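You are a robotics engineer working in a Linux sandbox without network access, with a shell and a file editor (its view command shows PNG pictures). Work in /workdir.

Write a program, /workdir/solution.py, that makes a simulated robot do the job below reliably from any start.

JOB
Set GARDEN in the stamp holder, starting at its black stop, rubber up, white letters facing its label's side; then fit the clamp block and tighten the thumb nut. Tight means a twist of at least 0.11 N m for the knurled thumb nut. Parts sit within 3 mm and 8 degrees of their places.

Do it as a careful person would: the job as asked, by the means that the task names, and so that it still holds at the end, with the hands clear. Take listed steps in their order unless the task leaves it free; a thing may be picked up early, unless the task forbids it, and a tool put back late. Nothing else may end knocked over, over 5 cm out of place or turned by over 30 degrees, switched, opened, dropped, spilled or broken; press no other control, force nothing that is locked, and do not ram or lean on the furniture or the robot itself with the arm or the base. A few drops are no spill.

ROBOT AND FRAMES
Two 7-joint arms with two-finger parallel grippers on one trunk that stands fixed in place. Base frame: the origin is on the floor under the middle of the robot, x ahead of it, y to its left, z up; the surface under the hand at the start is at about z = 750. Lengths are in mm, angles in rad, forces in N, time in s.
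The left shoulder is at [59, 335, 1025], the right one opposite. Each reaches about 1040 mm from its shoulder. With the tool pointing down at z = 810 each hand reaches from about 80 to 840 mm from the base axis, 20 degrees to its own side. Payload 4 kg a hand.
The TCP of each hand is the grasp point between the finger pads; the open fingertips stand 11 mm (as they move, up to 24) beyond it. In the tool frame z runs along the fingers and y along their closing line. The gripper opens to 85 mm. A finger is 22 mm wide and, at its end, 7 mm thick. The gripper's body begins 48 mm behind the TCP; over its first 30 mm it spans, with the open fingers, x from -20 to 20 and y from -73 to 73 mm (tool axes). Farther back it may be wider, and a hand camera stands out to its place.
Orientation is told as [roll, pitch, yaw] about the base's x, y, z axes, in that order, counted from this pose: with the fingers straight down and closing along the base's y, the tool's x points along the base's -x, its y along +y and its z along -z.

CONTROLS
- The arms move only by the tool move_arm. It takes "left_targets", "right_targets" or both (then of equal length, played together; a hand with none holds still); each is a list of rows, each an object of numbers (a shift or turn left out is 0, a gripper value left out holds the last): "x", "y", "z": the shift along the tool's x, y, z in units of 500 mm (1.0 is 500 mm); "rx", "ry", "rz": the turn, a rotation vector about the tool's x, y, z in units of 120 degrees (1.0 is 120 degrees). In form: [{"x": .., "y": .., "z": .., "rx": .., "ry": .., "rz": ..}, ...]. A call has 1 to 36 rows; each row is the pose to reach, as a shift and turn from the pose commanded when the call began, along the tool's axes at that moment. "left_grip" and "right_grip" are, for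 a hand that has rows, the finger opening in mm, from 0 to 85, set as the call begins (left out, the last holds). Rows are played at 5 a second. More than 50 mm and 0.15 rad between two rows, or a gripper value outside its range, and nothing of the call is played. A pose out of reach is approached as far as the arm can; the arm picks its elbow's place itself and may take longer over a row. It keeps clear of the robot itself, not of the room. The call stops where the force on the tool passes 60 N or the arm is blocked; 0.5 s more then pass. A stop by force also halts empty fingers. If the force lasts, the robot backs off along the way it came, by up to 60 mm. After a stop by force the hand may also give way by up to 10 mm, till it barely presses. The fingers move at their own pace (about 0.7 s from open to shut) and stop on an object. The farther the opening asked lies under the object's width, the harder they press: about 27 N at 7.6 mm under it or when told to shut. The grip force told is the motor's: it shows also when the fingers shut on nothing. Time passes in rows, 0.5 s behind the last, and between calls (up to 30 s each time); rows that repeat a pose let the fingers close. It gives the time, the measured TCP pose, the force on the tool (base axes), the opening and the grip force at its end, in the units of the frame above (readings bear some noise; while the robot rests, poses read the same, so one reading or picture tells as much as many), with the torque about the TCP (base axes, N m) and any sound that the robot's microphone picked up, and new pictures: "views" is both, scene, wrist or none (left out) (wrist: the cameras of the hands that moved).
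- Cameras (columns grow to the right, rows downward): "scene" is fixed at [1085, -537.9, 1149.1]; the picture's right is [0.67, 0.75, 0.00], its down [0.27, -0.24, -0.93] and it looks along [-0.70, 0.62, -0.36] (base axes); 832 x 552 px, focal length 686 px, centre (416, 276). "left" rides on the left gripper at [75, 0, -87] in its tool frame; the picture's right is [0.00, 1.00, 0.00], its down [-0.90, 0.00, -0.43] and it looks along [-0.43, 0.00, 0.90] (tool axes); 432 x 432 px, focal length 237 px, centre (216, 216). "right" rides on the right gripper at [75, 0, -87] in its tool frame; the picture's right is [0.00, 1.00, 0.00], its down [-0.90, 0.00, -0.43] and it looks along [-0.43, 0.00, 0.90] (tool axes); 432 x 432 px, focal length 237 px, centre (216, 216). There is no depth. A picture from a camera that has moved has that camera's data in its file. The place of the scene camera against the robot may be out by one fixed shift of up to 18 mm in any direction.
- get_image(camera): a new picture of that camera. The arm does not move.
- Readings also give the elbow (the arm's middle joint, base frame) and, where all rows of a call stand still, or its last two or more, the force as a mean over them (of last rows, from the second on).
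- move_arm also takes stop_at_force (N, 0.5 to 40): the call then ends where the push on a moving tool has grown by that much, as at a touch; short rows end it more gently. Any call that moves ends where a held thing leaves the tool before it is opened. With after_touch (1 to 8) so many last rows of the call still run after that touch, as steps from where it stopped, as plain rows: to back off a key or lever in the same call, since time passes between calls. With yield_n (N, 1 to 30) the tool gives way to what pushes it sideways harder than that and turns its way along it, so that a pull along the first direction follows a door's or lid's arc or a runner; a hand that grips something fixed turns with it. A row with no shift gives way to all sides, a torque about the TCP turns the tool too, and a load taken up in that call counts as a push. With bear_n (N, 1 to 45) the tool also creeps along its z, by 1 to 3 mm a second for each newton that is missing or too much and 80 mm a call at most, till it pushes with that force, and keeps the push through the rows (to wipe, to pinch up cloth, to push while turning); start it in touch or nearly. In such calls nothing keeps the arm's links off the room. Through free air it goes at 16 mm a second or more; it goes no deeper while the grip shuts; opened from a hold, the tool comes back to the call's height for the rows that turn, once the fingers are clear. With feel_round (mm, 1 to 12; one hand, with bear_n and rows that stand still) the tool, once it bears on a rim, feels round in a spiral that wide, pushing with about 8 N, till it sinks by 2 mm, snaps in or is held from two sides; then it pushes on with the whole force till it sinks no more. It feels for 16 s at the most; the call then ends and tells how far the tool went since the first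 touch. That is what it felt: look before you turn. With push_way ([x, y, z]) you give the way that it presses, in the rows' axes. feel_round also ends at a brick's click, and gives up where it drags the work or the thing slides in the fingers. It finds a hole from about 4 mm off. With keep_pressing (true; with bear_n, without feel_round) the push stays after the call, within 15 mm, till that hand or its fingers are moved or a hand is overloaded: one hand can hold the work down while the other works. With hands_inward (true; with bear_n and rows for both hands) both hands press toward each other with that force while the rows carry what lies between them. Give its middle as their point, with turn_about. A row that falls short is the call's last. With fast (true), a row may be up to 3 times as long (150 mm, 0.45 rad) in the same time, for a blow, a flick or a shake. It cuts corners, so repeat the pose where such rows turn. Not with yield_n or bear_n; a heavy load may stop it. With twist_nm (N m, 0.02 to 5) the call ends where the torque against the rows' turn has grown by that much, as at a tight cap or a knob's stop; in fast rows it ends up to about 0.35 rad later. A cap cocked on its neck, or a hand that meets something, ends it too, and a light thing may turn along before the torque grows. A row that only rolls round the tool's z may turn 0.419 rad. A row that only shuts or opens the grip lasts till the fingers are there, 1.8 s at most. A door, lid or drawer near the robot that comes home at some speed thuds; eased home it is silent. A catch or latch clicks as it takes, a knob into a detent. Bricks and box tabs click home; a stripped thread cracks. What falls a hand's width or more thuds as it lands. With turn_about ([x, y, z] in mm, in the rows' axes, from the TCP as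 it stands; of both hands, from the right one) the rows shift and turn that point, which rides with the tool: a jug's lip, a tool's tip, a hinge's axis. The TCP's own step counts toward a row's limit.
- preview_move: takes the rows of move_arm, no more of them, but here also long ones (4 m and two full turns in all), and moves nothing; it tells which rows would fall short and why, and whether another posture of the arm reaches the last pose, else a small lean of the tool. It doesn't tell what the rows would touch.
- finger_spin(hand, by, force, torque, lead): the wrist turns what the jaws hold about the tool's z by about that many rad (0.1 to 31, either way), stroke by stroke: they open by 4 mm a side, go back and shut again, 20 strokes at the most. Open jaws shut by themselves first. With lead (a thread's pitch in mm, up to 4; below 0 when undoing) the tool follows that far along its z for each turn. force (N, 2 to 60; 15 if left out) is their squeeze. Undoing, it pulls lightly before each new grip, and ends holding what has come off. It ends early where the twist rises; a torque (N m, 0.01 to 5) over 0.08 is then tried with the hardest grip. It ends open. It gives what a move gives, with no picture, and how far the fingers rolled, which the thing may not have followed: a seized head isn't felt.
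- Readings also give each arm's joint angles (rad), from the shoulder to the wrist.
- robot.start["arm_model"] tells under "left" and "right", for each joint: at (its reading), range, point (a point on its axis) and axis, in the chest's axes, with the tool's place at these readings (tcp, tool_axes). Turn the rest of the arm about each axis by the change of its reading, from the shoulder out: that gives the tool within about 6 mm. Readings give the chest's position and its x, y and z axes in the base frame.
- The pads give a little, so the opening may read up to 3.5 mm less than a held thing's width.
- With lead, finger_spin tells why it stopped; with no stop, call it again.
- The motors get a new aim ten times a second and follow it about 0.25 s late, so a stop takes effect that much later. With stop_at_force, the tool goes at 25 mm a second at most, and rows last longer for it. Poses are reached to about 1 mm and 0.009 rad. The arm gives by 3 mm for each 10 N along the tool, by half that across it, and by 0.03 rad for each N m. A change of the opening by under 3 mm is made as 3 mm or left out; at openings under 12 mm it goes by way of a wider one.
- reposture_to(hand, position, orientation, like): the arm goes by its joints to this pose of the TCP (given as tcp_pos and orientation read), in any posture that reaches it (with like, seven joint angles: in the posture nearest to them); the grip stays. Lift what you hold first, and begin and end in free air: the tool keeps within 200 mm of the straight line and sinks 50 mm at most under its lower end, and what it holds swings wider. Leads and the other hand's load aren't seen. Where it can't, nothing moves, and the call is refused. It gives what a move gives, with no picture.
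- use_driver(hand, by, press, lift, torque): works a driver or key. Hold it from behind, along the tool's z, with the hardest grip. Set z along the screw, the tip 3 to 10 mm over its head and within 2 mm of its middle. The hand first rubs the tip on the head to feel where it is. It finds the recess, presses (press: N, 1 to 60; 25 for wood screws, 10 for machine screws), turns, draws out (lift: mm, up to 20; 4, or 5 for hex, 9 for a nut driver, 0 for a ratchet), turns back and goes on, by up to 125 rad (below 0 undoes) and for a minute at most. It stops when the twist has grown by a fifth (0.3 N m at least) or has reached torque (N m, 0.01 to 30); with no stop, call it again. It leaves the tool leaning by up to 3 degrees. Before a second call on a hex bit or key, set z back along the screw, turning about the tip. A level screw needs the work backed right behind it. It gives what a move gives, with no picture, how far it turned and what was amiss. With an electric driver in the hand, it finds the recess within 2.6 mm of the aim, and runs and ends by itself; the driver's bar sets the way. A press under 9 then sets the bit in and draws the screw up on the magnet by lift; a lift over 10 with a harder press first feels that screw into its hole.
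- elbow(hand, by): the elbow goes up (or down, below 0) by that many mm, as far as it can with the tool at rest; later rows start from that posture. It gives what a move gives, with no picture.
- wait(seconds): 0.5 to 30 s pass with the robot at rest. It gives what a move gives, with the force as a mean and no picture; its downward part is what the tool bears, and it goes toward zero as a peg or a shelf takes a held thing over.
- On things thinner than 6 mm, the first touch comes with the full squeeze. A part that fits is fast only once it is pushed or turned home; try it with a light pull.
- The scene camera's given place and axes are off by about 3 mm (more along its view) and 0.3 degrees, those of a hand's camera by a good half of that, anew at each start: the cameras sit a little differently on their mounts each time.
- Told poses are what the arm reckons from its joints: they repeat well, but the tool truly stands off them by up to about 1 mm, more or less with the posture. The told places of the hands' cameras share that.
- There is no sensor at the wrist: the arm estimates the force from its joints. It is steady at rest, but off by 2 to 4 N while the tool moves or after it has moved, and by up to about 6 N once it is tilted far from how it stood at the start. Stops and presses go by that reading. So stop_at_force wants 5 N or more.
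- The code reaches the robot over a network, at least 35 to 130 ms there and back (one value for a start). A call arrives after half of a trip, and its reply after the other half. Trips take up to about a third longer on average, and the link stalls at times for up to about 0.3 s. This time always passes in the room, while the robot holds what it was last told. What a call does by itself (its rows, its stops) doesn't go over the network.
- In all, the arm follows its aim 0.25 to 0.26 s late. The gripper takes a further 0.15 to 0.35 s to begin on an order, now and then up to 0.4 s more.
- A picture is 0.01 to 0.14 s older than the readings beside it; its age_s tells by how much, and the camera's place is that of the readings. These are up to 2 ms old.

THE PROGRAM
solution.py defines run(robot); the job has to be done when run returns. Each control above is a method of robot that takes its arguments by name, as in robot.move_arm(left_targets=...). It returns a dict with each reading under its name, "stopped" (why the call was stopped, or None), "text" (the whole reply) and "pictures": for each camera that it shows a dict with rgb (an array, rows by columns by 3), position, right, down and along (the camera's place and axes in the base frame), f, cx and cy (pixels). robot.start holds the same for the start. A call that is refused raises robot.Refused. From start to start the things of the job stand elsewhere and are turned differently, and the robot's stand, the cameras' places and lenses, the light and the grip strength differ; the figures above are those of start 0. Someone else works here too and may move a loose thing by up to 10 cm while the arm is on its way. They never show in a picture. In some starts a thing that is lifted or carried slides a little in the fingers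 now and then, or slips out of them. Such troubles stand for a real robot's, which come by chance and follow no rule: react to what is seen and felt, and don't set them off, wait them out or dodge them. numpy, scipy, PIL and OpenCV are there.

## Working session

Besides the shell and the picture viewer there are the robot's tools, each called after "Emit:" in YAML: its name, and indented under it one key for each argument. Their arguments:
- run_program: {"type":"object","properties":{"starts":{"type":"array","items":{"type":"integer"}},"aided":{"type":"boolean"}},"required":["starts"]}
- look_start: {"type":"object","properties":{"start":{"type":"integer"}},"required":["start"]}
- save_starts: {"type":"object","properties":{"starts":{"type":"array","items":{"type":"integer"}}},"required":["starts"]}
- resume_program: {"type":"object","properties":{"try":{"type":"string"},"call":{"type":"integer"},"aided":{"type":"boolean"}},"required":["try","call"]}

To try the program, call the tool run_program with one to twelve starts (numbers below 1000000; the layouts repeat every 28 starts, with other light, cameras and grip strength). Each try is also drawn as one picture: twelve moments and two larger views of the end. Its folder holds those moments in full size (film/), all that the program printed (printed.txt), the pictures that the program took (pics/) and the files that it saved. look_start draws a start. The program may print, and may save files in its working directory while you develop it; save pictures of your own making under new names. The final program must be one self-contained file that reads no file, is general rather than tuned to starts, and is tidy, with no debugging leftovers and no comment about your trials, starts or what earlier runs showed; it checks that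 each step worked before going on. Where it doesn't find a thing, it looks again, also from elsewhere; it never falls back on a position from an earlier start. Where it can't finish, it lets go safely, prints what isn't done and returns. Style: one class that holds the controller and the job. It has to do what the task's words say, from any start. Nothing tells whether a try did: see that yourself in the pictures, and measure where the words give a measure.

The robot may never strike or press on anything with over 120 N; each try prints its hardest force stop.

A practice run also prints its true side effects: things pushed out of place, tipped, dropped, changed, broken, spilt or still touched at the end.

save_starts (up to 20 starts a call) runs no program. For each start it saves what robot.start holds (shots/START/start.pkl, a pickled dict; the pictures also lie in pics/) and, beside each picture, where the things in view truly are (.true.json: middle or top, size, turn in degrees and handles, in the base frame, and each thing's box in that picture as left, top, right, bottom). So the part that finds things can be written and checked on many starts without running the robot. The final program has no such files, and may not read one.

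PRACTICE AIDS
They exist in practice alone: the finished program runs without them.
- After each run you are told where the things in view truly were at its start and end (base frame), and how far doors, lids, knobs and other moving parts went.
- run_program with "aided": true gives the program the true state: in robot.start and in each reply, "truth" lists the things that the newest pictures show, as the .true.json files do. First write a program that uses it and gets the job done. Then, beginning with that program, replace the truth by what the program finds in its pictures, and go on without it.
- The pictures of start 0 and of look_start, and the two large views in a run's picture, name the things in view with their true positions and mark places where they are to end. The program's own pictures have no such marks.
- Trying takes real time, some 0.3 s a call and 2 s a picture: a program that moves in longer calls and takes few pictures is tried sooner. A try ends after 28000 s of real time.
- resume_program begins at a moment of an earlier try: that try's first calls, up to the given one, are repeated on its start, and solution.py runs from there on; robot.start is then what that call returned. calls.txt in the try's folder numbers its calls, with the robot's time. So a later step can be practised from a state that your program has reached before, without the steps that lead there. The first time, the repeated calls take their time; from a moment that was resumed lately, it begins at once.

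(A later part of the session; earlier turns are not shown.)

```bash
cd /workdir; wc -l src/*.py; cat src/a_geom.py; cat src/b_models.py
```

```text
  200 src/a_geom.py
  192 src/b_models.py
  232 src/c_vision.py
  192 src/d_find.py
  242 src/e_plan.py
  484 src/f_job.py
 1542 total
"""Sets GARDEN in the stamp holder, fits the clamp block and tightens the thumb nut.

Every part is found by fitting a model of its edges and colours to the pictures of the hand
cameras. Lengths are in mm and angles in rad. A pose is a 4 x 4 matrix in the base frame.
"""
import functools
import itertools
from types import SimpleNamespace

import cv2
import numpy as np
from scipy.optimize import linear_sum_assignment
from scipy.spatial.transform import Rotation

WORD = "GARDEN"
HANDS = ("left", "right")
X, Y, Z = np.eye(3)

# The table and the craft board on it.
TABLE_Z = 750.0
BOARD_SIZE = np.array([580.0, 235.0, 9.0])
BOARD_Z = TABLE_Z + BOARD_SIZE[2]
SAFE_Z = BOARD_Z + 58.0

# The holder's frame has its origin in the middle of its bounding box, x from the stop to the
# stud and the label on the -y side. A block's z points to its rubber, its white letter to -y.
SIZES = {"block": (20.0, 20.0, 33.0), "clamp": (64.0, 20.0, 17.0), "nut": (21.5, 21.5, 12.7),
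         "holder": (200.0, 44.0, 40.0), "board": tuple(BOARD_SIZE)}
FLOOR_Z, RAIL_Z, STOP_Z, STUD_Z = -6.0, 2.0, 10.0, 20.0
STOP_X, STUD_X = -91.0, 63.5
CHANNEL, RAIL, RUBBER = 21.0, 4.0, 3.0


# ------------------------------------------------------------------------------------ geometry

def turn(axis, angle):
    """The rotation matrix (or one for each angle) about an axis."""
    return Rotation.from_rotvec(np.multiply.outer(angle, axis)).as_matrix()


def pose_of(place=(0, 0, 0), axes=np.eye(3)):
    """The pose (or an array of them) with a place and axes."""
    pose = np.zeros(np.broadcast_shapes(np.shape(place)[:-1], np.shape(axes)[:-2]) + (4, 4))
    pose[..., :3, :3], pose[..., :3, 3], pose[..., 3, 3] = axes, place, 1
    return pose


def twist(six):
    """The pose of a shift followed by a rotation vector."""
    return pose_of(six[:3], Rotation.from_rotvec(six[3:]).as_matrix())


def untwist(pose):
    return np.r_[pose[:3, 3], Rotation.from_matrix(pose[:3, :3]).as_rotvec()]


def inverse(pose):
    return pose_of(-pose[:3, :3].T @ pose[:3, 3], pose[:3, :3].T)


def apply(pose, points):
    """The points as a pose (or each of an array of poses) carries them."""
    place = pose[:3, 3] if pose.ndim == 2 else pose[..., None, :3, 3]
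    return points @ np.swapaxes(pose[..., :3, :3], -1, -2) + place


def shifted(pose, shift):
    """The pose moved along the base's axes."""
    return pose_of(pose[..., :3, 3] + shift, pose[..., :3, :3])


def unit(vectors):
    return vectors / np.maximum(np.linalg.norm(vectors, axis=-1, keepdims=True), 1e-9)


def dot(a, b):
    return (a * b).sum(-1)


def angle_between(a, b):
    return np.arccos(np.clip(dot(unit(a), unit(b)), -1, 1))


def swing(a, b):
    """The shortest rotation vector that takes direction a to direction b."""
    return unit(np.cross(a, b)) * angle_between(a, b)


def grid(xs, ys):
    return np.stack(np.meshgrid(xs, ys, indexing="ij"), -1).reshape(-1, 2)


def corners(boxes):
    """The eight corners of each box; a box is its lowest and its highest corner."""
    pick = np.array(list(itertools.product((0, 1), repeat=3)))
    return np.asarray(boxes, float)[:, pick, np.arange(3)]


def skin(boxes, spacing):
    """Points on the surfaces of boxes, no farther apart than the spacing."""
    points = []
    for low, high in boxes:
        lines = [np.linspace(a, b, int(np.ceil((b - a) / spacing)) + 1) for a, b in zip(low, high)]
        block = np.stack(np.meshgrid(*lines), -1).reshape(-1, 3)
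        points.append(block[((block == low) | (block == high)).any(1)])
    return np.concatenate(points)


def crosses(points, eye, boxes):
    """Whether the line from each point to the eye passes through one of the boxes."""
    ray = (eye - points)[:, None] + 1e-9
    near = (boxes[:, 0] + 0.3 - points[:, None]) / ray
    far = (boxes[:, 1] - 0.3 - points[:, None]) / ray
    enter, leave = np.minimum(near, far).max(-1), np.maximum(near, far).min(-1)
    return ((enter < leave) & (leave > 0) & (enter < 1)).any(-1)


# ------------------------------------------------------------------------------ gripper and arm

DOWN = np.diag([-1.0, 1.0, -1.0])
CAMERA_AT = np.array([75.0, 0.0, -87.0])
OPEN = 85.0


def tip_length(opening):
    """How far the fingertips stand beyond the TCP."""
    return float(np.interp(opening, (0, 12, 20, 30, 44, 54, 64, 75, 85),
                           (24.4, 24.6, 24.3, 23.6, 22.1, 20.4, 18.1, 14.9, 11.2)))


def finger_boxes(opening):
    """The two fingers with their linkages, as boxes in the tool frame."""
    tip, inner = tip_length(opening), opening / 2
    one = np.array([[(-11, inner, tip - 38), (11, inner + 7.5, tip)],
                    [(-8, inner + 4, tip - 46), (8, inner + 13.5, tip - 6)],
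                    [(-16, inner, tip - 58), (16, inner + 32, tip - 44)],
                    [(-20, min(inner, 26), -80), (20, min(inner + 52, 73), tip - 54)]])
    return np.concatenate([one, np.sort(one * (1, -1, 1), axis=1)])


def gripper_boxes(opening):
    """Fingers, palm, body, camera and wrist, as boxes in the tool frame."""
    return np.concatenate([finger_boxes(opening), [[(-20, -40, -80), (20, 40, -48)],
                                                   [(-65, -48, -160), (42, 48, -78)],
                                                   [(40, -22, -135), (100, 22, -80)],
                                                   [(-50, -50, -330), (50, 50, -160)]]])


def arm_geometry(model, chest):
    """The shoulder's place and the lengths of the links, from the robot's own arm model."""
    points = np.array(model["point"])
    return SimpleNamespace(
        shoulder=apply(chest, np.r_[points[0, :2], points[1, 2]]),
        upper=np.linalg.norm(points[3] - points[1]), fore=np.linalg.norm(points[5] - points[3]),
        hand=np.linalg.norm(model["tcp"] - points[5]), shunned=[],
        roll_sign=np.sign(np.dot(model["axis"][6], model["tool_axes"][2])))


def posture(arm, tools):
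    """How an arm stands, elbow up, with its tool at some poses."""
    along = tools[..., :3, 2]
    wrist = tools[..., :3, 3] - arm.hand * along
    length = np.linalg.norm(wrist - arm.shoulder, axis=-1)
    out = unit(wrist - arm.shoulder)
    up = unit(Z - out[..., 2:] * out)
    dip = np.arccos(np.clip((arm.fore ** 2 + length ** 2 - arm.upper ** 2) / (2 * arm.fore * length), -1, 1))
    fore = np.cos(dip)[..., None] * out - np.sin(dip)[..., None] * up
    under = -np.sin(dip)[..., None] * out - np.cos(dip)[..., None] * up
    return SimpleNamespace(
        wrist=wrist, elbow=wrist - arm.fore * fore, length=length, spare=arm.upper + arm.fore - length,
        bend=angle_between(fore, along), swivel=angle_between(under, along - dot(along, fore)[..., None] * fore),
        roll=-np.arctan2(dot(fore, tools[..., :3, 1]), dot(fore, tools[..., :3, 0])))


def strain(arm, tools):
    """Zero for poses that suit the arm, more near its limits and infinite beyond them."""
    at = posture(arm, tools)
    cost = np.maximum([1 - at.spare / 60, np.abs(at.roll) - 2.0, 0.8 - at.bend, at.swivel - 1.3], 0).sum(0)
    within = ((at.spare > 16) & (at.length > 300) & (at.bend > 0.45) & (at.bend < 1.85) & (at.swivel < 1.9)
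              & (np.abs(at.roll) < 2.55))
    return np.where(within, cost, np.inf)


def raised(tools, points, way=Z, height=SAFE_Z):
    """Tool poses, moved along a way as far as it takes to have some points at a height or over it."""
    lack = np.maximum(height - apply(tools, points)[..., 2].min(-1), 0)
    return shifted(tools, way * (lack / np.maximum(way[..., 2], 0.2))[..., None])


def between(start, goal, roll=None, step=35.0):
    """Poses at even steps from start to goal; roll picks the way round about the tool's z."""
    lean = swing(start[:3, 2], goal[:3, 2])
    rest = (Rotation.from_rotvec(lean).as_matrix() @ start[:3, :3]).T @ goal[:3, :3]
    spin = np.arctan2(rest[1, 0], rest[0, 0])
    if roll is not None:
        spin += 2 * np.pi * round((roll - spin) / (2 * np.pi))
    shift = goal[:3, 3] - start[:3, 3]
    count = int(max(np.linalg.norm(shift) / step, np.hypot(np.linalg.norm(lean), spin) / 0.14)) + 1
    shares = np.arange(1, count + 1) / count
    return pose_of(start[:3, 3] + np.outer(shares, shift), turn(lean, shares) @ start[:3, :3] @ turn(Z, shares * spin))


# --------------------------------------------------------------------------- models of the parts

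# Pictures are balanced so that the board's mat has this RGB value. Each colour is then a middle
# and a spread of log(red / green) and log(green / blue).
MAT = np.array([78.0, 111.0, 86.0])
COLOURS = {"green": (-0.30, 0.22, 0.13, 0.15), "red": (0.66, 0.27, 0.20, 0.20),
           "wood": (0.20, 0.43, 0.11, 0.15), "brown": (0.36, 0.38, 0.11, 0.17),
           "brass": (0.25, 0.80, 0.16, 0.27), "grey": (0.02, 0.09, 0.12, 0.11)}
LAYERS = list(COLOURS) + ["dark", "bare"]
BINS = 8


def box_edges(box, counts, bottom=True):
    """Samples along a box's edges: place, tangent and the normals of the two faces that meet."""
    box, rows = np.array(box, float), []
    for a, side_b, side_c in itertools.product(range(3), (0, 1), (0, 1)):
        b, c = (a + 1) % 3, (a + 2) % 3
        normals = np.eye(3)[[b, c]] * [[2 * side_b - 1], [2 * side_c - 1]]
        if bottom or normals[:, 2].min() >= 0:
            for share in 0.08 + 0.84 * (np.arange(counts[a]) + 0.5) / max(counts[a], 1):
                place = box[0] + share * (box[1] - box[0])
                place[b], place[c] = box[side_b, b], box[side_c, c]
                rows.append([place, np.eye(3)[a], *normals])
    return rows


def spokes(count):
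    return turn(Z, np.arange(count) * 2 * np.pi / count)[:, :, 0]


def rim_edges(middle, radius, facing, count, hole=False):
    """Samples round the rim of a cylinder or a hole whose end faces up (1) or down (-1)."""
    return [[middle + radius * out, np.cross(Z, out), facing * Z, facing * Z if hole else out]
            for out in spokes(count)]


def outline_edges(middle, radius, heights, count=24):
    """Samples on a cylinder's side; they show only where it turns away from the eye."""
    half = turn(Z, np.pi / count)
    return [[middle + radius * out + height * Z, Z, half @ out, half.T @ out]
            for out in spokes(count) for height in heights]


def patch(colour, normal, xs, ys, zs):
    """Samples of a face: place, normal and the layer of its colour."""
    return [np.r_[place, normal, LAYERS.index(colour)] for place in itertools.product(xs, ys, zs)]


def model_of(boxes, creases, paint, outlines=()):
    """A part's boxes and samples; these are shuffled, so that the first few stand for all."""
    shuffle = np.random.default_rng(0).permutation
    order, paint = shuffle(len(creases) + len(outlines)), shuffle(np.array(paint))
    edges = np.array([*creases, *outlines], float)[order]
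    return SimpleNamespace(
        boxes=np.array(boxes, float), points=edges[:, 0], tangents=edges[:, 1], normals=edges[:, 2:],
        smooth=order >= len(creases), spots=paint[:, :3], facing=paint[:, 3:6],
        layers=paint[:, 6].astype(int))


def solid(kind):
    return np.outer((-0.5, 0.5), SIZES[kind])


def block_model():
    x, _, z = solid("block")[1]
    paint = patch("red", Z, (-7, 7), (-7, 0, 7), [z]) + patch("wood", -Z, (-5, 5), (-5, 5), [-z])
    for side in (-1, 1):
        paint += patch("wood", side * X, [side * x], (-5, 5), (-12, -7))
        paint += patch("wood", side * Y, (-5, 5), [side * x], (-12, -7))
    edges = box_edges(solid("block"), (5, 5, 7))
    brim = [edge for edge in edges if edge[0][2] == z]
    wood = [[place - RUBBER * Z, along, one + two - Z, one + two - Z] for place, along, one, two in brim]
    return model_of([solid("block")], [edge for edge in edges if edge[0][2] < z] + wood, paint, brim)


def clamp_model():
    _, y, z = solid("clamp")[1]
    along = (-26, -17, -9, 9, 17, 26)
    edges, paint = box_edges(solid("clamp"), (10, 6, 3)), []
    for side in (-1, 1):
        edges += rim_edges(side * z * Z, 3.5, side, 10, hole=True)
        paint += patch("grey", side * Z, along, (-5, 5), [side * z])
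        paint += patch("dark", side * Z, (-1, 1), (-1, 1), [side * z])
        paint += patch("grey", side * Y, along, [side * y], [0])
    return model_of([solid("clamp")], edges, paint)


def nut_model():
    radius, _, z = solid("nut")[1]
    edges = []
    paint = [np.r_[radius * out, out, LAYERS.index("brass")] for out in spokes(12)]
    for side in (-1, 1):
        edges += rim_edges(side * z * Z, radius, side, 24) + rim_edges(side * z * Z, 3, side, 8, True)
        paint += patch("brass", side * Z, (-6, 6), (-5, 0, 5), [side * z])
        paint += patch("dark", side * Z, (-0.7, 0.7), [0], [side * z])
    core = solid("nut") * (0.7, 0.7, 1)
    return model_of([core], edges, paint, outline_edges(0 * Z, radius, (-3.5, 0, 3.5)))


def holder_model():
    x, y, z = solid("holder")[1]
    inner, outer = CHANNEL / 2, CHANNEL / 2 + RAIL
    base = [(-x, -y, -z), (x, y, FLOOR_Z)]
    rails = [[(STOP_X, low, FLOOR_Z), (96, low + RAIL, RAIL_Z)] for low in (-outer, inner)]
    stop = [(STOP_X - 7.7, -outer, FLOOR_Z), (STOP_X, outer, STOP_Z)]
    stud = [(STUD_X - 2, -2, FLOOR_Z), (STUD_X + 2, 2, STUD_Z)]
    edges = box_edges(np.add(base, [Z, -0.45 * Z]), (12, 8, 0)) + box_edges(stop, (2, 8, 3), False)
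    edges += box_edges(rails[0], (16, 0, 0), False) + box_edges(rails[1], (16, 0, 0), False)
    edges += rim_edges(STUD_X * X + STUD_Z * Z, 2.7, 1, 6)
    along = np.arange(-80, 90, 23)
    paint = patch("brown", Z, along, (-18, 0, 18), [FLOOR_Z])
    paint += patch("brass", Z, along[::2], (-inner - 2, inner + 2), [RAIL_Z])
    paint += patch("dark", Z, [STOP_X - 4], (-9, -3, 3, 9), [STOP_Z])
    return model_of([base, *rails, stop, stud], edges, paint,
                    outline_edges(STUD_X * X, 3, (11, 14, 17), 12))


def board_model():
    x, y, z = solid("board")[1]
    mat = [(4 - x, 4 - y, -z), (x - 4, y - 4, z)]
    along, across, paint = np.linspace(30 - x, x - 30, 8), (-80, 0, 80), []
    for colour, out in (("green", -30), ("green", -10), ("bare", 2), ("bare", 20)):
        paint += patch(colour, Z, along, (-y - out, y + out), [z])
        paint += patch(colour, Z, (-x - out, x + out), across, [z])
    return model_of([solid("board")], box_edges(mat, (24, 12, 0), False), paint)


MODELS = {"block": block_model(), "clamp": clamp_model(), "nut": nut_model(),
          "holder": holder_model(), "board": board_model()}


def part_of(kind, pose):
    return SimpleNamespace(kind=kind, name=kind, model=MODELS[kind], pose=pose, votes=0.0, looks=0)


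def among(part, parts):
    return any(part is other for other in parts)


# The letters of the set as they stand on the rubber, one character to a square mm.
LETTERS = "GARDENOST"
TYPEFACE = """
|     ...     |      .      |   .....     |             |   .......   |
|  .+#####+   |    .###     | .#######+.  |  ######+.   |  ########+  |
| .###+.+###  |    +###+    | +##++++###  | .###++###.  |  ###+++++.  |
| +#+    .+#  |    #####    | +#+     ##. | .##.   +##. |  ##.        |
|.##.         |   .##.##.   | +#+     ##. | .##     +#+ |  ##.        |
|.##          |   +#. +#+   | +##    .##. | .##     .## |  ###.....   |
|.##    .+++. |   ##. .##   | +########+  | .##     .## |  ########.  |
|.##    +#### |  .##..+##.  | +#######+   | .##     .## |  ##+.....   |
|.##.     +## |  +#######+  | +##   ##+   | .##     +#+ |  ##.        |
| ##+     .## | .###+++###  | +#+   .##.  | .##    .##. |  ##.        |
| .##+. ..##+ | +##     ##. | +#+    +#+  | .##+..+##+  |  ##+......  |
|  .#######+  | +#.     +#+ | .#+     ##. | .#######+   |  #########. |
|    .+++..   | ..       .. |  .       .  |  .++....    |  .........  |
|   .         |    .++..    |    .+++.    |  ++++++++.  |
| .##+    .#. |  .######+   |  .#######.  | +#########  |
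| .###.   .#+ | .##+...###  |  +##. .+##  |  ..+###..   |
| .###+   .#+ | ##+    .##+ |  ##+    ..  |     ##+     |
| .####.  .#+ |.##.     +## |  ###.       |     ##+     |
| .#+.##  .#+ |+##      .## |  .####+.    |     ##+     |
| .#+ +#+ .#+ |+##      .##.|   .+#####.  |     ##+     |
| .#+  ##.+#+ |+##      .## |      .+###. |     ##+     |
| .#+  .####+ |.##.     +## |        .##+ |     ##+     |
| .#+   +###+ | ##+     ##+ |  ++     ##+ |     ##+     |
| .#+   .###+ | .##+...###  |  ###...+##. |     ##+     |
| .#.    +##. |  .######+   |  .#######.  |     +#.     |
|  .      ..  |    ....     |    .+++.    |             |
"""
# The eight turns that leave a block's outline as it is.
TURNS = [pose_of(axes=turn(X, flip) @ turn(Z, spin)) for flip in (0, np.pi) for spin in np.arange(4) * np.pi / 2]


def standardised(rows):
    return unit(rows - rows.mean(-1, keepdims=True))


def block_faces():
    """The rubber and the label of a block: a grid of points, the normal and each letter's pattern."""
    rows = [line.split("|")[1:-1] for line in TYPEFACE.strip().splitlines()]
    glyphs = [np.float32([[" .+#".index(mark) / 3 for mark in row] for row in glyph])
              for band in (rows[:13], rows[13:]) for glyph in zip(*band)]
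    x, _, z = solid("block")[1]
    flat = grid(*[np.arange(-8.5, 8.6, 0.5)] * 2).reshape(35, 35, 2)
    faces = []
    for points, normal, scale, sign in ((np.insert(flat, 2, z, 2), Z, (1, 1), -1),
                                        (np.insert(flat + (0, 3.6), 1, -x, 2), -Y, (1.15, -1.15), 1)):
        inks = [cv2.GaussianBlur(sample(glyph, flat / scale + 6), (0, 0), 1.0) for glyph in glyphs]
        faces.append((points, normal, standardised(np.array([sign * ink[3:-3, 3:-3].ravel() for ink in inks]))))
    return faces
```

```bash
cd /workdir; cat src/e_plan.py
```

```text
# ------------------------------------------------------------------------------ planning the moves

ORDER = [*WORD, "clamp", "nut"]
GAP = 13.0
OUTLINE = corners(np.r_[gripper_boxes(20), finger_boxes(OPEN)]).reshape(-1, 3)
SKINS = {kind: skin(MODELS[kind].boxes if kind == "holder" else [solid(kind)], 1.0)
         for kind in ("block", "clamp", "nut", "holder")}
MAP_CORNER, MAP_SIZE = np.array([150.0, -750.0]), np.array([950, 1500])
# The turns after which a part is as good as before.
SYMMETRIES = {"block": np.eye(4)[None], "holder": np.eye(4)[None], "clamp": np.array(TURNS[::2]),
              "nut": np.array([flip @ spin for flip in TURNS[::4]
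                               for spin in pose_of(axes=turn(Z, np.radians(np.arange(0, 360, 15))))])}


def place_of(name):
    """Where a letter, the clamp or the nut belongs, in the holder's frame."""
    if name in WORD:
        width, _, height = SIZES["block"]
        return pose_of((STOP_X + (WORD.index(name) + 0.5) * width, 0, FLOOR_Z + height / 2))
    return pose_of((STUD_X, 0, FLOOR_Z + (name == "nut") * SIZES["clamp"][2] + SIZES[name][2] / 2))


@functools.lru_cache(None)
def gripper_skin(width):
    """Points on the fingers, as they close on a part of this width, and on the rest of the hand."""
    boxes = gripper_boxes(width + GAP)
    return (skin(np.r_[finger_boxes(width)[[0, 4]], boxes[[0, 1, 4, 5]]], 6.5),
            skin(boxes[[2, 3, 6, 7, 8, 9, 10]], 20))


def grasps_of(kind, closings, depths, offsets, leans=(0, 15, 35)):
    """The tool poses in a part's frame by which it can be held, with their widths and costs.

    The fingertips pass the middle by one of the depths, unless the ground under the part forbids it.
    """
    half, rows = solid(kind)[1], []
    ups = [Z] if kind == "holder" else np.r_[np.eye(3), -np.eye(3)]
    for across, up, depth, lean, way, offset, flip in itertools.product(
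            closings, ups, depths, leans, (1, -1), offsets, (1, -1)):
        variants = (lean > 0 and offset != 0) + (lean > 30 and depth != depths[0])
        if up @ across or (way < 0 and not lean) or (variants and kind != "holder"):
            continue
        side, sine, cosine = way * np.cross(across, up), np.sin(np.radians(lean)), np.cos(np.radians(lean))
        back, width = cosine * up + sine * side, 2 * half @ across
        tip = (max(-depth * cosine, 1.8 + 11 * sine - half @ np.abs(up)) * up + offset * side
               + (lean > 30) * max(-depth * sine, 1.8 + 11 * cosine - half @ np.abs(side)) * side)
        pose = pose_of(tip + back * tip_length(width), np.c_[np.cross(back, flip * across), flip * across, -back])
        final = (depth, lean, across[1], up[2], tip[0]) == (depths[0], 0, 1, 1, 4 if kind == "block" else 0)
        cost = (tip @ side / 30) ** 2 + 0.4 * (depth != depths[0]) + 0.3 * (width > 25)
        rows.append((pose, width, cost, final))
    return SimpleNamespace(**dict(zip(("poses", "widths", "costs", "final"), map(np.array, zip(*rows)))))


def subset(grasps, which):
    return SimpleNamespace(**{name: rows[which] for name, rows in vars(grasps).items()})


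def holder_grasps():
    """The grasps to carry the holder by, and those that keep it still clear of the turning hand."""
    grasps = grasps_of("holder", [Y], (17, 13), (-88, -30, -12, 0, 12, 30, 88), (0, 15, 25, 35, 55))
    body = apply(grasps.poses, gripper_skin(SIZES["holder"][1])[1])
    over = (np.abs(body[..., 0]) < 105) & (np.abs(body[..., 1]) < 20) & (body[..., 2] < 31)
    apart = np.hypot(body[..., 0] - STUD_X, body[..., 1]).min(1)
    return (subset(grasps, ~over.any(1) & which) for which in (True, apart > 135))


GRASPS = {"block": grasps_of("block", [X, Y, Z], (3, -1), (0, 4, -4)),
          "clamp": grasps_of("clamp", [X, Y, Z], (-1, -2.5), [0]), "nut": grasps_of("nut", [Y, Z], (3, 0), [0])}
GRASPS["holder"], STEADYING = holder_grasps()
# The tool's place for turning the nut, in the holder's frame, with its fingertips just over the clamp.
TURNING = pose_of((STUD_X, 0, FLOOR_Z + SIZES["clamp"][2] + 2.5 + tip_length(SIZES["nut"][0])), DOWN)


def cells(points):
    index = (points[..., :2] - MAP_CORNER + 0.5).astype(np.int32).clip(0, MAP_SIZE - 1)
    return index[..., 0], index[..., 1]


def grown(heights, radius):
    return cv2.dilate(heights, cv2.getStructuringElement(cv2.MORPH_ELLIPSE, (2 * radius + 1,) * 2))


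def relief_of(board, things):
    """Maps of the work place: heights as they are and with a margin, and the way to the next thing.

    With the margin, the table beside and behind the board counts as cluttered.
    """
    rim = apply(board, corners([solid("board")])[0, [1, 3, 7, 5]])
    off_board, tops = np.ones(MAP_SIZE, np.uint8), np.zeros(MAP_SIZE, np.float32)
    cv2.fillConvexPoly(off_board, np.transpose(cells(rim)[::-1]).copy(), 0)
    ground = grown(np.float32(BOARD_Z - BOARD_SIZE[2] * off_board), 1)
    clutter = np.clip((cv2.distanceTransform(off_board, cv2.DIST_L2, 3) - 45) / 2, 0, 45)
    clutter[:cells(rim)[0].min()] = 0
    for thing in things:
        points = apply(thing.pose, SKINS[thing.kind])
        np.maximum.at(tops, cells(points), points[:, 2])
    return SimpleNamespace(board=board, tight=np.maximum(ground, grown(tops, 1)),
                           wide=np.maximum(ground + clutter, grown(tops, 7) + 4),
                           room=cv2.distanceTransform(np.uint8(tops == 0), cv2.DIST_L2, 5))


def headroom(heights, poses, points):
    """For each pose, how far the lowest of its points stays over a map of heights."""
    chunks = (apply(np.float32(some), np.float32(points)) for some in np.array_split(poses, len(poses) // 500 + 1))
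    return np.concatenate([(world[..., 2] - heights[cells(world)]).min(-1) for world in chunks])


def reach_costs(arm, tools):
    """The strain of poses and of the way up from them; those near a failed one cost more."""
    costs = np.maximum(strain(arm, tools), strain(arm, shifted(tools, 50 * Z)))
    for failed in arm.shunned:
        near = np.linalg.norm(tools[..., :3, 3] - failed[:3, 3], axis=-1) < 25
        costs = costs + 2.0 * (near & ((tools[..., :3, :3] * failed[:3, :3]).sum((-1, -2)) > 2.9))
    return costs


def grasp_costs(arms, relief, grasps, poses):
    """The cost of holding a part at each pose, with each hand, by each grasp."""
    tools = poses[:, None] @ grasps.poses
    costs = np.full((len(HANDS),) + tools.shape[:2], np.inf)
    for width in set(grasps.widths):
        which = (tools[..., 2, 2] < -0.5) & (np.abs(tools[..., 2, 1]) < 0.5) & (grasps.widths == width)
        some, (fingers, body) = tools[which], gripper_skin(width)
        cost = np.array([reach_costs(arms[hand], some) for hand in HANDS])
        cost += 1.5 * (1 + some[:, 2, 2]) + np.abs(some[:, 2, 1])
        for heights, points, least, price in ((relief.wide, body, 3, np.inf), (relief.tight, fingers, 1, np.inf),
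                                              (relief.wide, fingers, 1, 0.7), (relief.wide, body, 12, 0.2)):
            live = np.flatnonzero(np.isfinite(cost).any(0))
            cost[:, live[headroom(heights, some[live], points) < least]] += price
        costs[:, which] = cost
    return costs.transpose(1, 0, 2)


def resting_poses(kind, relief):
    """Poses on free spots of the board where a part may be set down on its way."""
    places = apply(relief.board, np.insert(grid(np.arange(-250, 251, 10), np.arange(-85, 86, 10)), 2, 0, 1))[:, :2]
    room, spots = relief.room[cells(places)], []
    while room.max() > np.linalg.norm(solid(kind)[1]) + 12 and len(spots) < 24:
        spots.append(places[room.argmax()])
        room = np.where(np.linalg.norm(places - spots[-1], axis=1) < 40, 0, room)
    sides = {"block": TURNS[:4], "clamp": TURNS[:1], "nut": TURNS[1:2]}[kind]
    rests = [np.eye(3)] + [ON_SIDE @ side[:3, :3] for side in sides]
    axes = np.concatenate([turn(Z, np.radians(np.arange(0, 360, 30))) @ rest for rest in rests])
    return settle(kind, relief.board, np.reshape(spots, (-1, 2)).repeat(len(axes), 0),
                  np.tile(axes, (len(spots), 1, 1)))


def ways_to_take(part):
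    """The poses that a part may be taken for, and their costs: a tipped one also counts as half righted."""
    tilt = untwist(pose_of(axes=level(part.kind, part.pose) @ part.pose[:3, :3].T))[3:]
    shares = np.array([0, 0.5] if np.linalg.norm(tilt) > 0.1 else [0])
    pivot = pose_of(apply(part.pose, part.model.boxes[0].mean(0)))
    poses = pivot @ pose_of(axes=turn(tilt, shares)) @ inverse(pivot) @ part.pose
    turns = SYMMETRIES[part.kind]
    return (poses[:, None] @ turns).reshape(-1, 4, 4), 2 * shares.repeat(len(turns))


def plan_move(arms, relief, part, goals, arriving):
    """The first move of the cheapest way to one of the goals, by way of rests on the board if need be.

    Arriving is the cost of reaching each goal with each hand by each grasp.
    """
    grasps, (starts, misfits) = GRASPS[part.kind], ways_to_take(part)
    leaving = grasp_costs(arms, relief, grasps, starts) + grasps.costs + misfits[:, None, None]
    ends, onward = goals, arriving
    if (leaving.min(0) + arriving.min(0)).min() > 2.2 and part.kind != "holder":
        rests = resting_poses(part.kind, relief)
        detour = sum(np.linalg.norm(rests[:, :3, 3] - end[:3, 3], axis=1) for end in (part.pose, goals[0])) / 800
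        holding = grasp_costs(arms, relief, grasps, rests)
        ends = np.r_[goals, rests]
        for _ in range(3):
            left = (holding + grasps.costs + onward.min(0)).min((1, 2)) + 1.5 + detour
            onward = np.r_[arriving, holding + left[:, None, None]]
    total = leaving.min(0) + onward.min(0)
    if not np.isfinite(total.min()):
        return None
    hand, k = np.unravel_index(total.argmin(), total.shape)
    end = onward[:, hand, k].argmin()
    return SimpleNamespace(hand=HANDS[hand], grasp=grasps.poses[k], width=grasps.widths[k], cost=total.min(),
                           start=starts[leaving[:, hand, k].argmin()], end=ends[end], last=end < len(goals))


def seating_costs(arms, kind, goals):
    """The cost of putting a part into the holder, at each goal, with each hand, by each grasp."""
    grasps = GRASPS[kind]
    costs = np.stack([reach_costs(arms[hand], goals[:, None] @ grasps.poses) for hand in HANDS], 1)
    costs += 0.3 * (grasps.poses[:, 0, 0] < 0) * (kind == "block")
    return np.where(grasps.final & (goals[:, None, None, 2, 2] * grasps.poses[:, 2, 2] < -0.9), costs, np.inf)


def tightening_costs(arms, relief, holders, spare):
    """For each pose of the holder, the cost of each hand steadying it by each grasp while the other turns."""
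    costs = grasp_costs(arms, relief, STEADYING, holders) if relief else np.stack(
        [reach_costs(arms[hand], holders[:, None] @ STEADYING.poses) for hand in HANDS], 1)
    for k, (helper, turner) in enumerate((HANDS, HANDS[::-1])):
        turning = posture(arms[turner], holders[:, None] @ TURNING)
        apart = (posture(arms[helper], holders[:, None] @ STEADYING.poses).wrist - turning.wrist)[..., 1]
        costs[:, k] += np.where((apart * (1 - 2 * k) > 135 + spare) & (turning.spare > spare), 0, np.inf)
    return costs


def work_costs(arms, relief, holders, spare):
    """How ill each pose of the holder suits the job, with some mm of reach and room to spare."""
    feet = apply(holders, corners([[(-70 - spare / 2, -12, 0), (55 + spare / 2, 12, 0)]])[0])
    fine = (past_edge(relief.board, feet)[0].max(1) < 0) & (holders[:, 2, 2] > 0.998)
    costs = np.where(fine, tightening_costs(arms, None, holders, spare).min((1, 2)), np.inf)
    for name in (WORD[0], WORD[2], WORD[-1]):
        tools = holders @ pose_of(place_of(name)[:3, 3] + 30 * Z, DOWN)
        reach = np.max([posture(arms[hand], tools).spare for hand in HANDS], 0)
        costs += np.where(reach > spare + 8, np.maximum(1 - reach / 80, 0) / 2, np.inf)
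    live = np.flatnonzero(np.isfinite(costs))
    lane = skin([[(-90, -30, 3), (80, 30, 3)]], 8)
    costs[live[headroom(relief.tight, holders[live], lane) < 0]] = np.inf
    return costs


def work_poses(arms, relief, lasting, holder):
    """The best poses to bring the holder to, and their costs; lasting maps what will stay on the board."""
    places = apply(relief.board, np.insert(grid(np.arange(-260, 261, 8), np.arange(-92, 93, 8)), 2, 0, 1))[:, :2]
    turns = np.radians(np.arange(-180, 180, 7.5))
    axes = turn(Z, turns) @ level("holder", holder.pose)
    poses = pose_of(np.insert(places, 2, BOARD_Z + STUD_Z, 1)[:, None], axes).reshape(-1, 4, 4)
    costs = np.linalg.norm(poses[:, :2, 3] - holder.pose[:2, 3], axis=1) / 100 + np.tile(np.abs(turns), len(places))
    room = relief.room[cells(apply(poses, np.linspace(-84 * X, 84 * X, 12)))].min(1) - SIZES["holder"][1] / 2
    poses, costs = poses[room > 10], (costs + np.maximum(28 - room, 0) / 15)[room > 10]
    costs += work_costs(arms, relief, poses, 45)
    best = np.argsort(costs)[:600]
    costs = costs[best] + tightening_costs(arms, lasting, poses[best], 45).min((1, 2)) / 2
    return poses[best], costs


def viewpoints(point, heading, distance):
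    """Tool poses from which the hand's camera looks at a point, and how far each is from the one asked."""
    swerves, leans = grid(np.radians(np.arange(-180, 180, 15)), (0, 0.2, 0.4, 0.6)).T
    sight = CAMERA_AT + distance * unit(Z - 0.2 * X)
    for hand, side in zip(HANDS, (1, -1)):
        out = unit((point - (0, 330 * side, 0)) * (1, 1, 0))
        axes = turn(np.cross(out, Z), leans) @ turn(Z, heading + swerves) @ DOWN
        costs = np.abs(swerves) + 2 * leans + max(0, -side * point[1]) / 150
        yield hand, raised(pose_of(point - axes @ sight, axes), OUTLINE), costs
```

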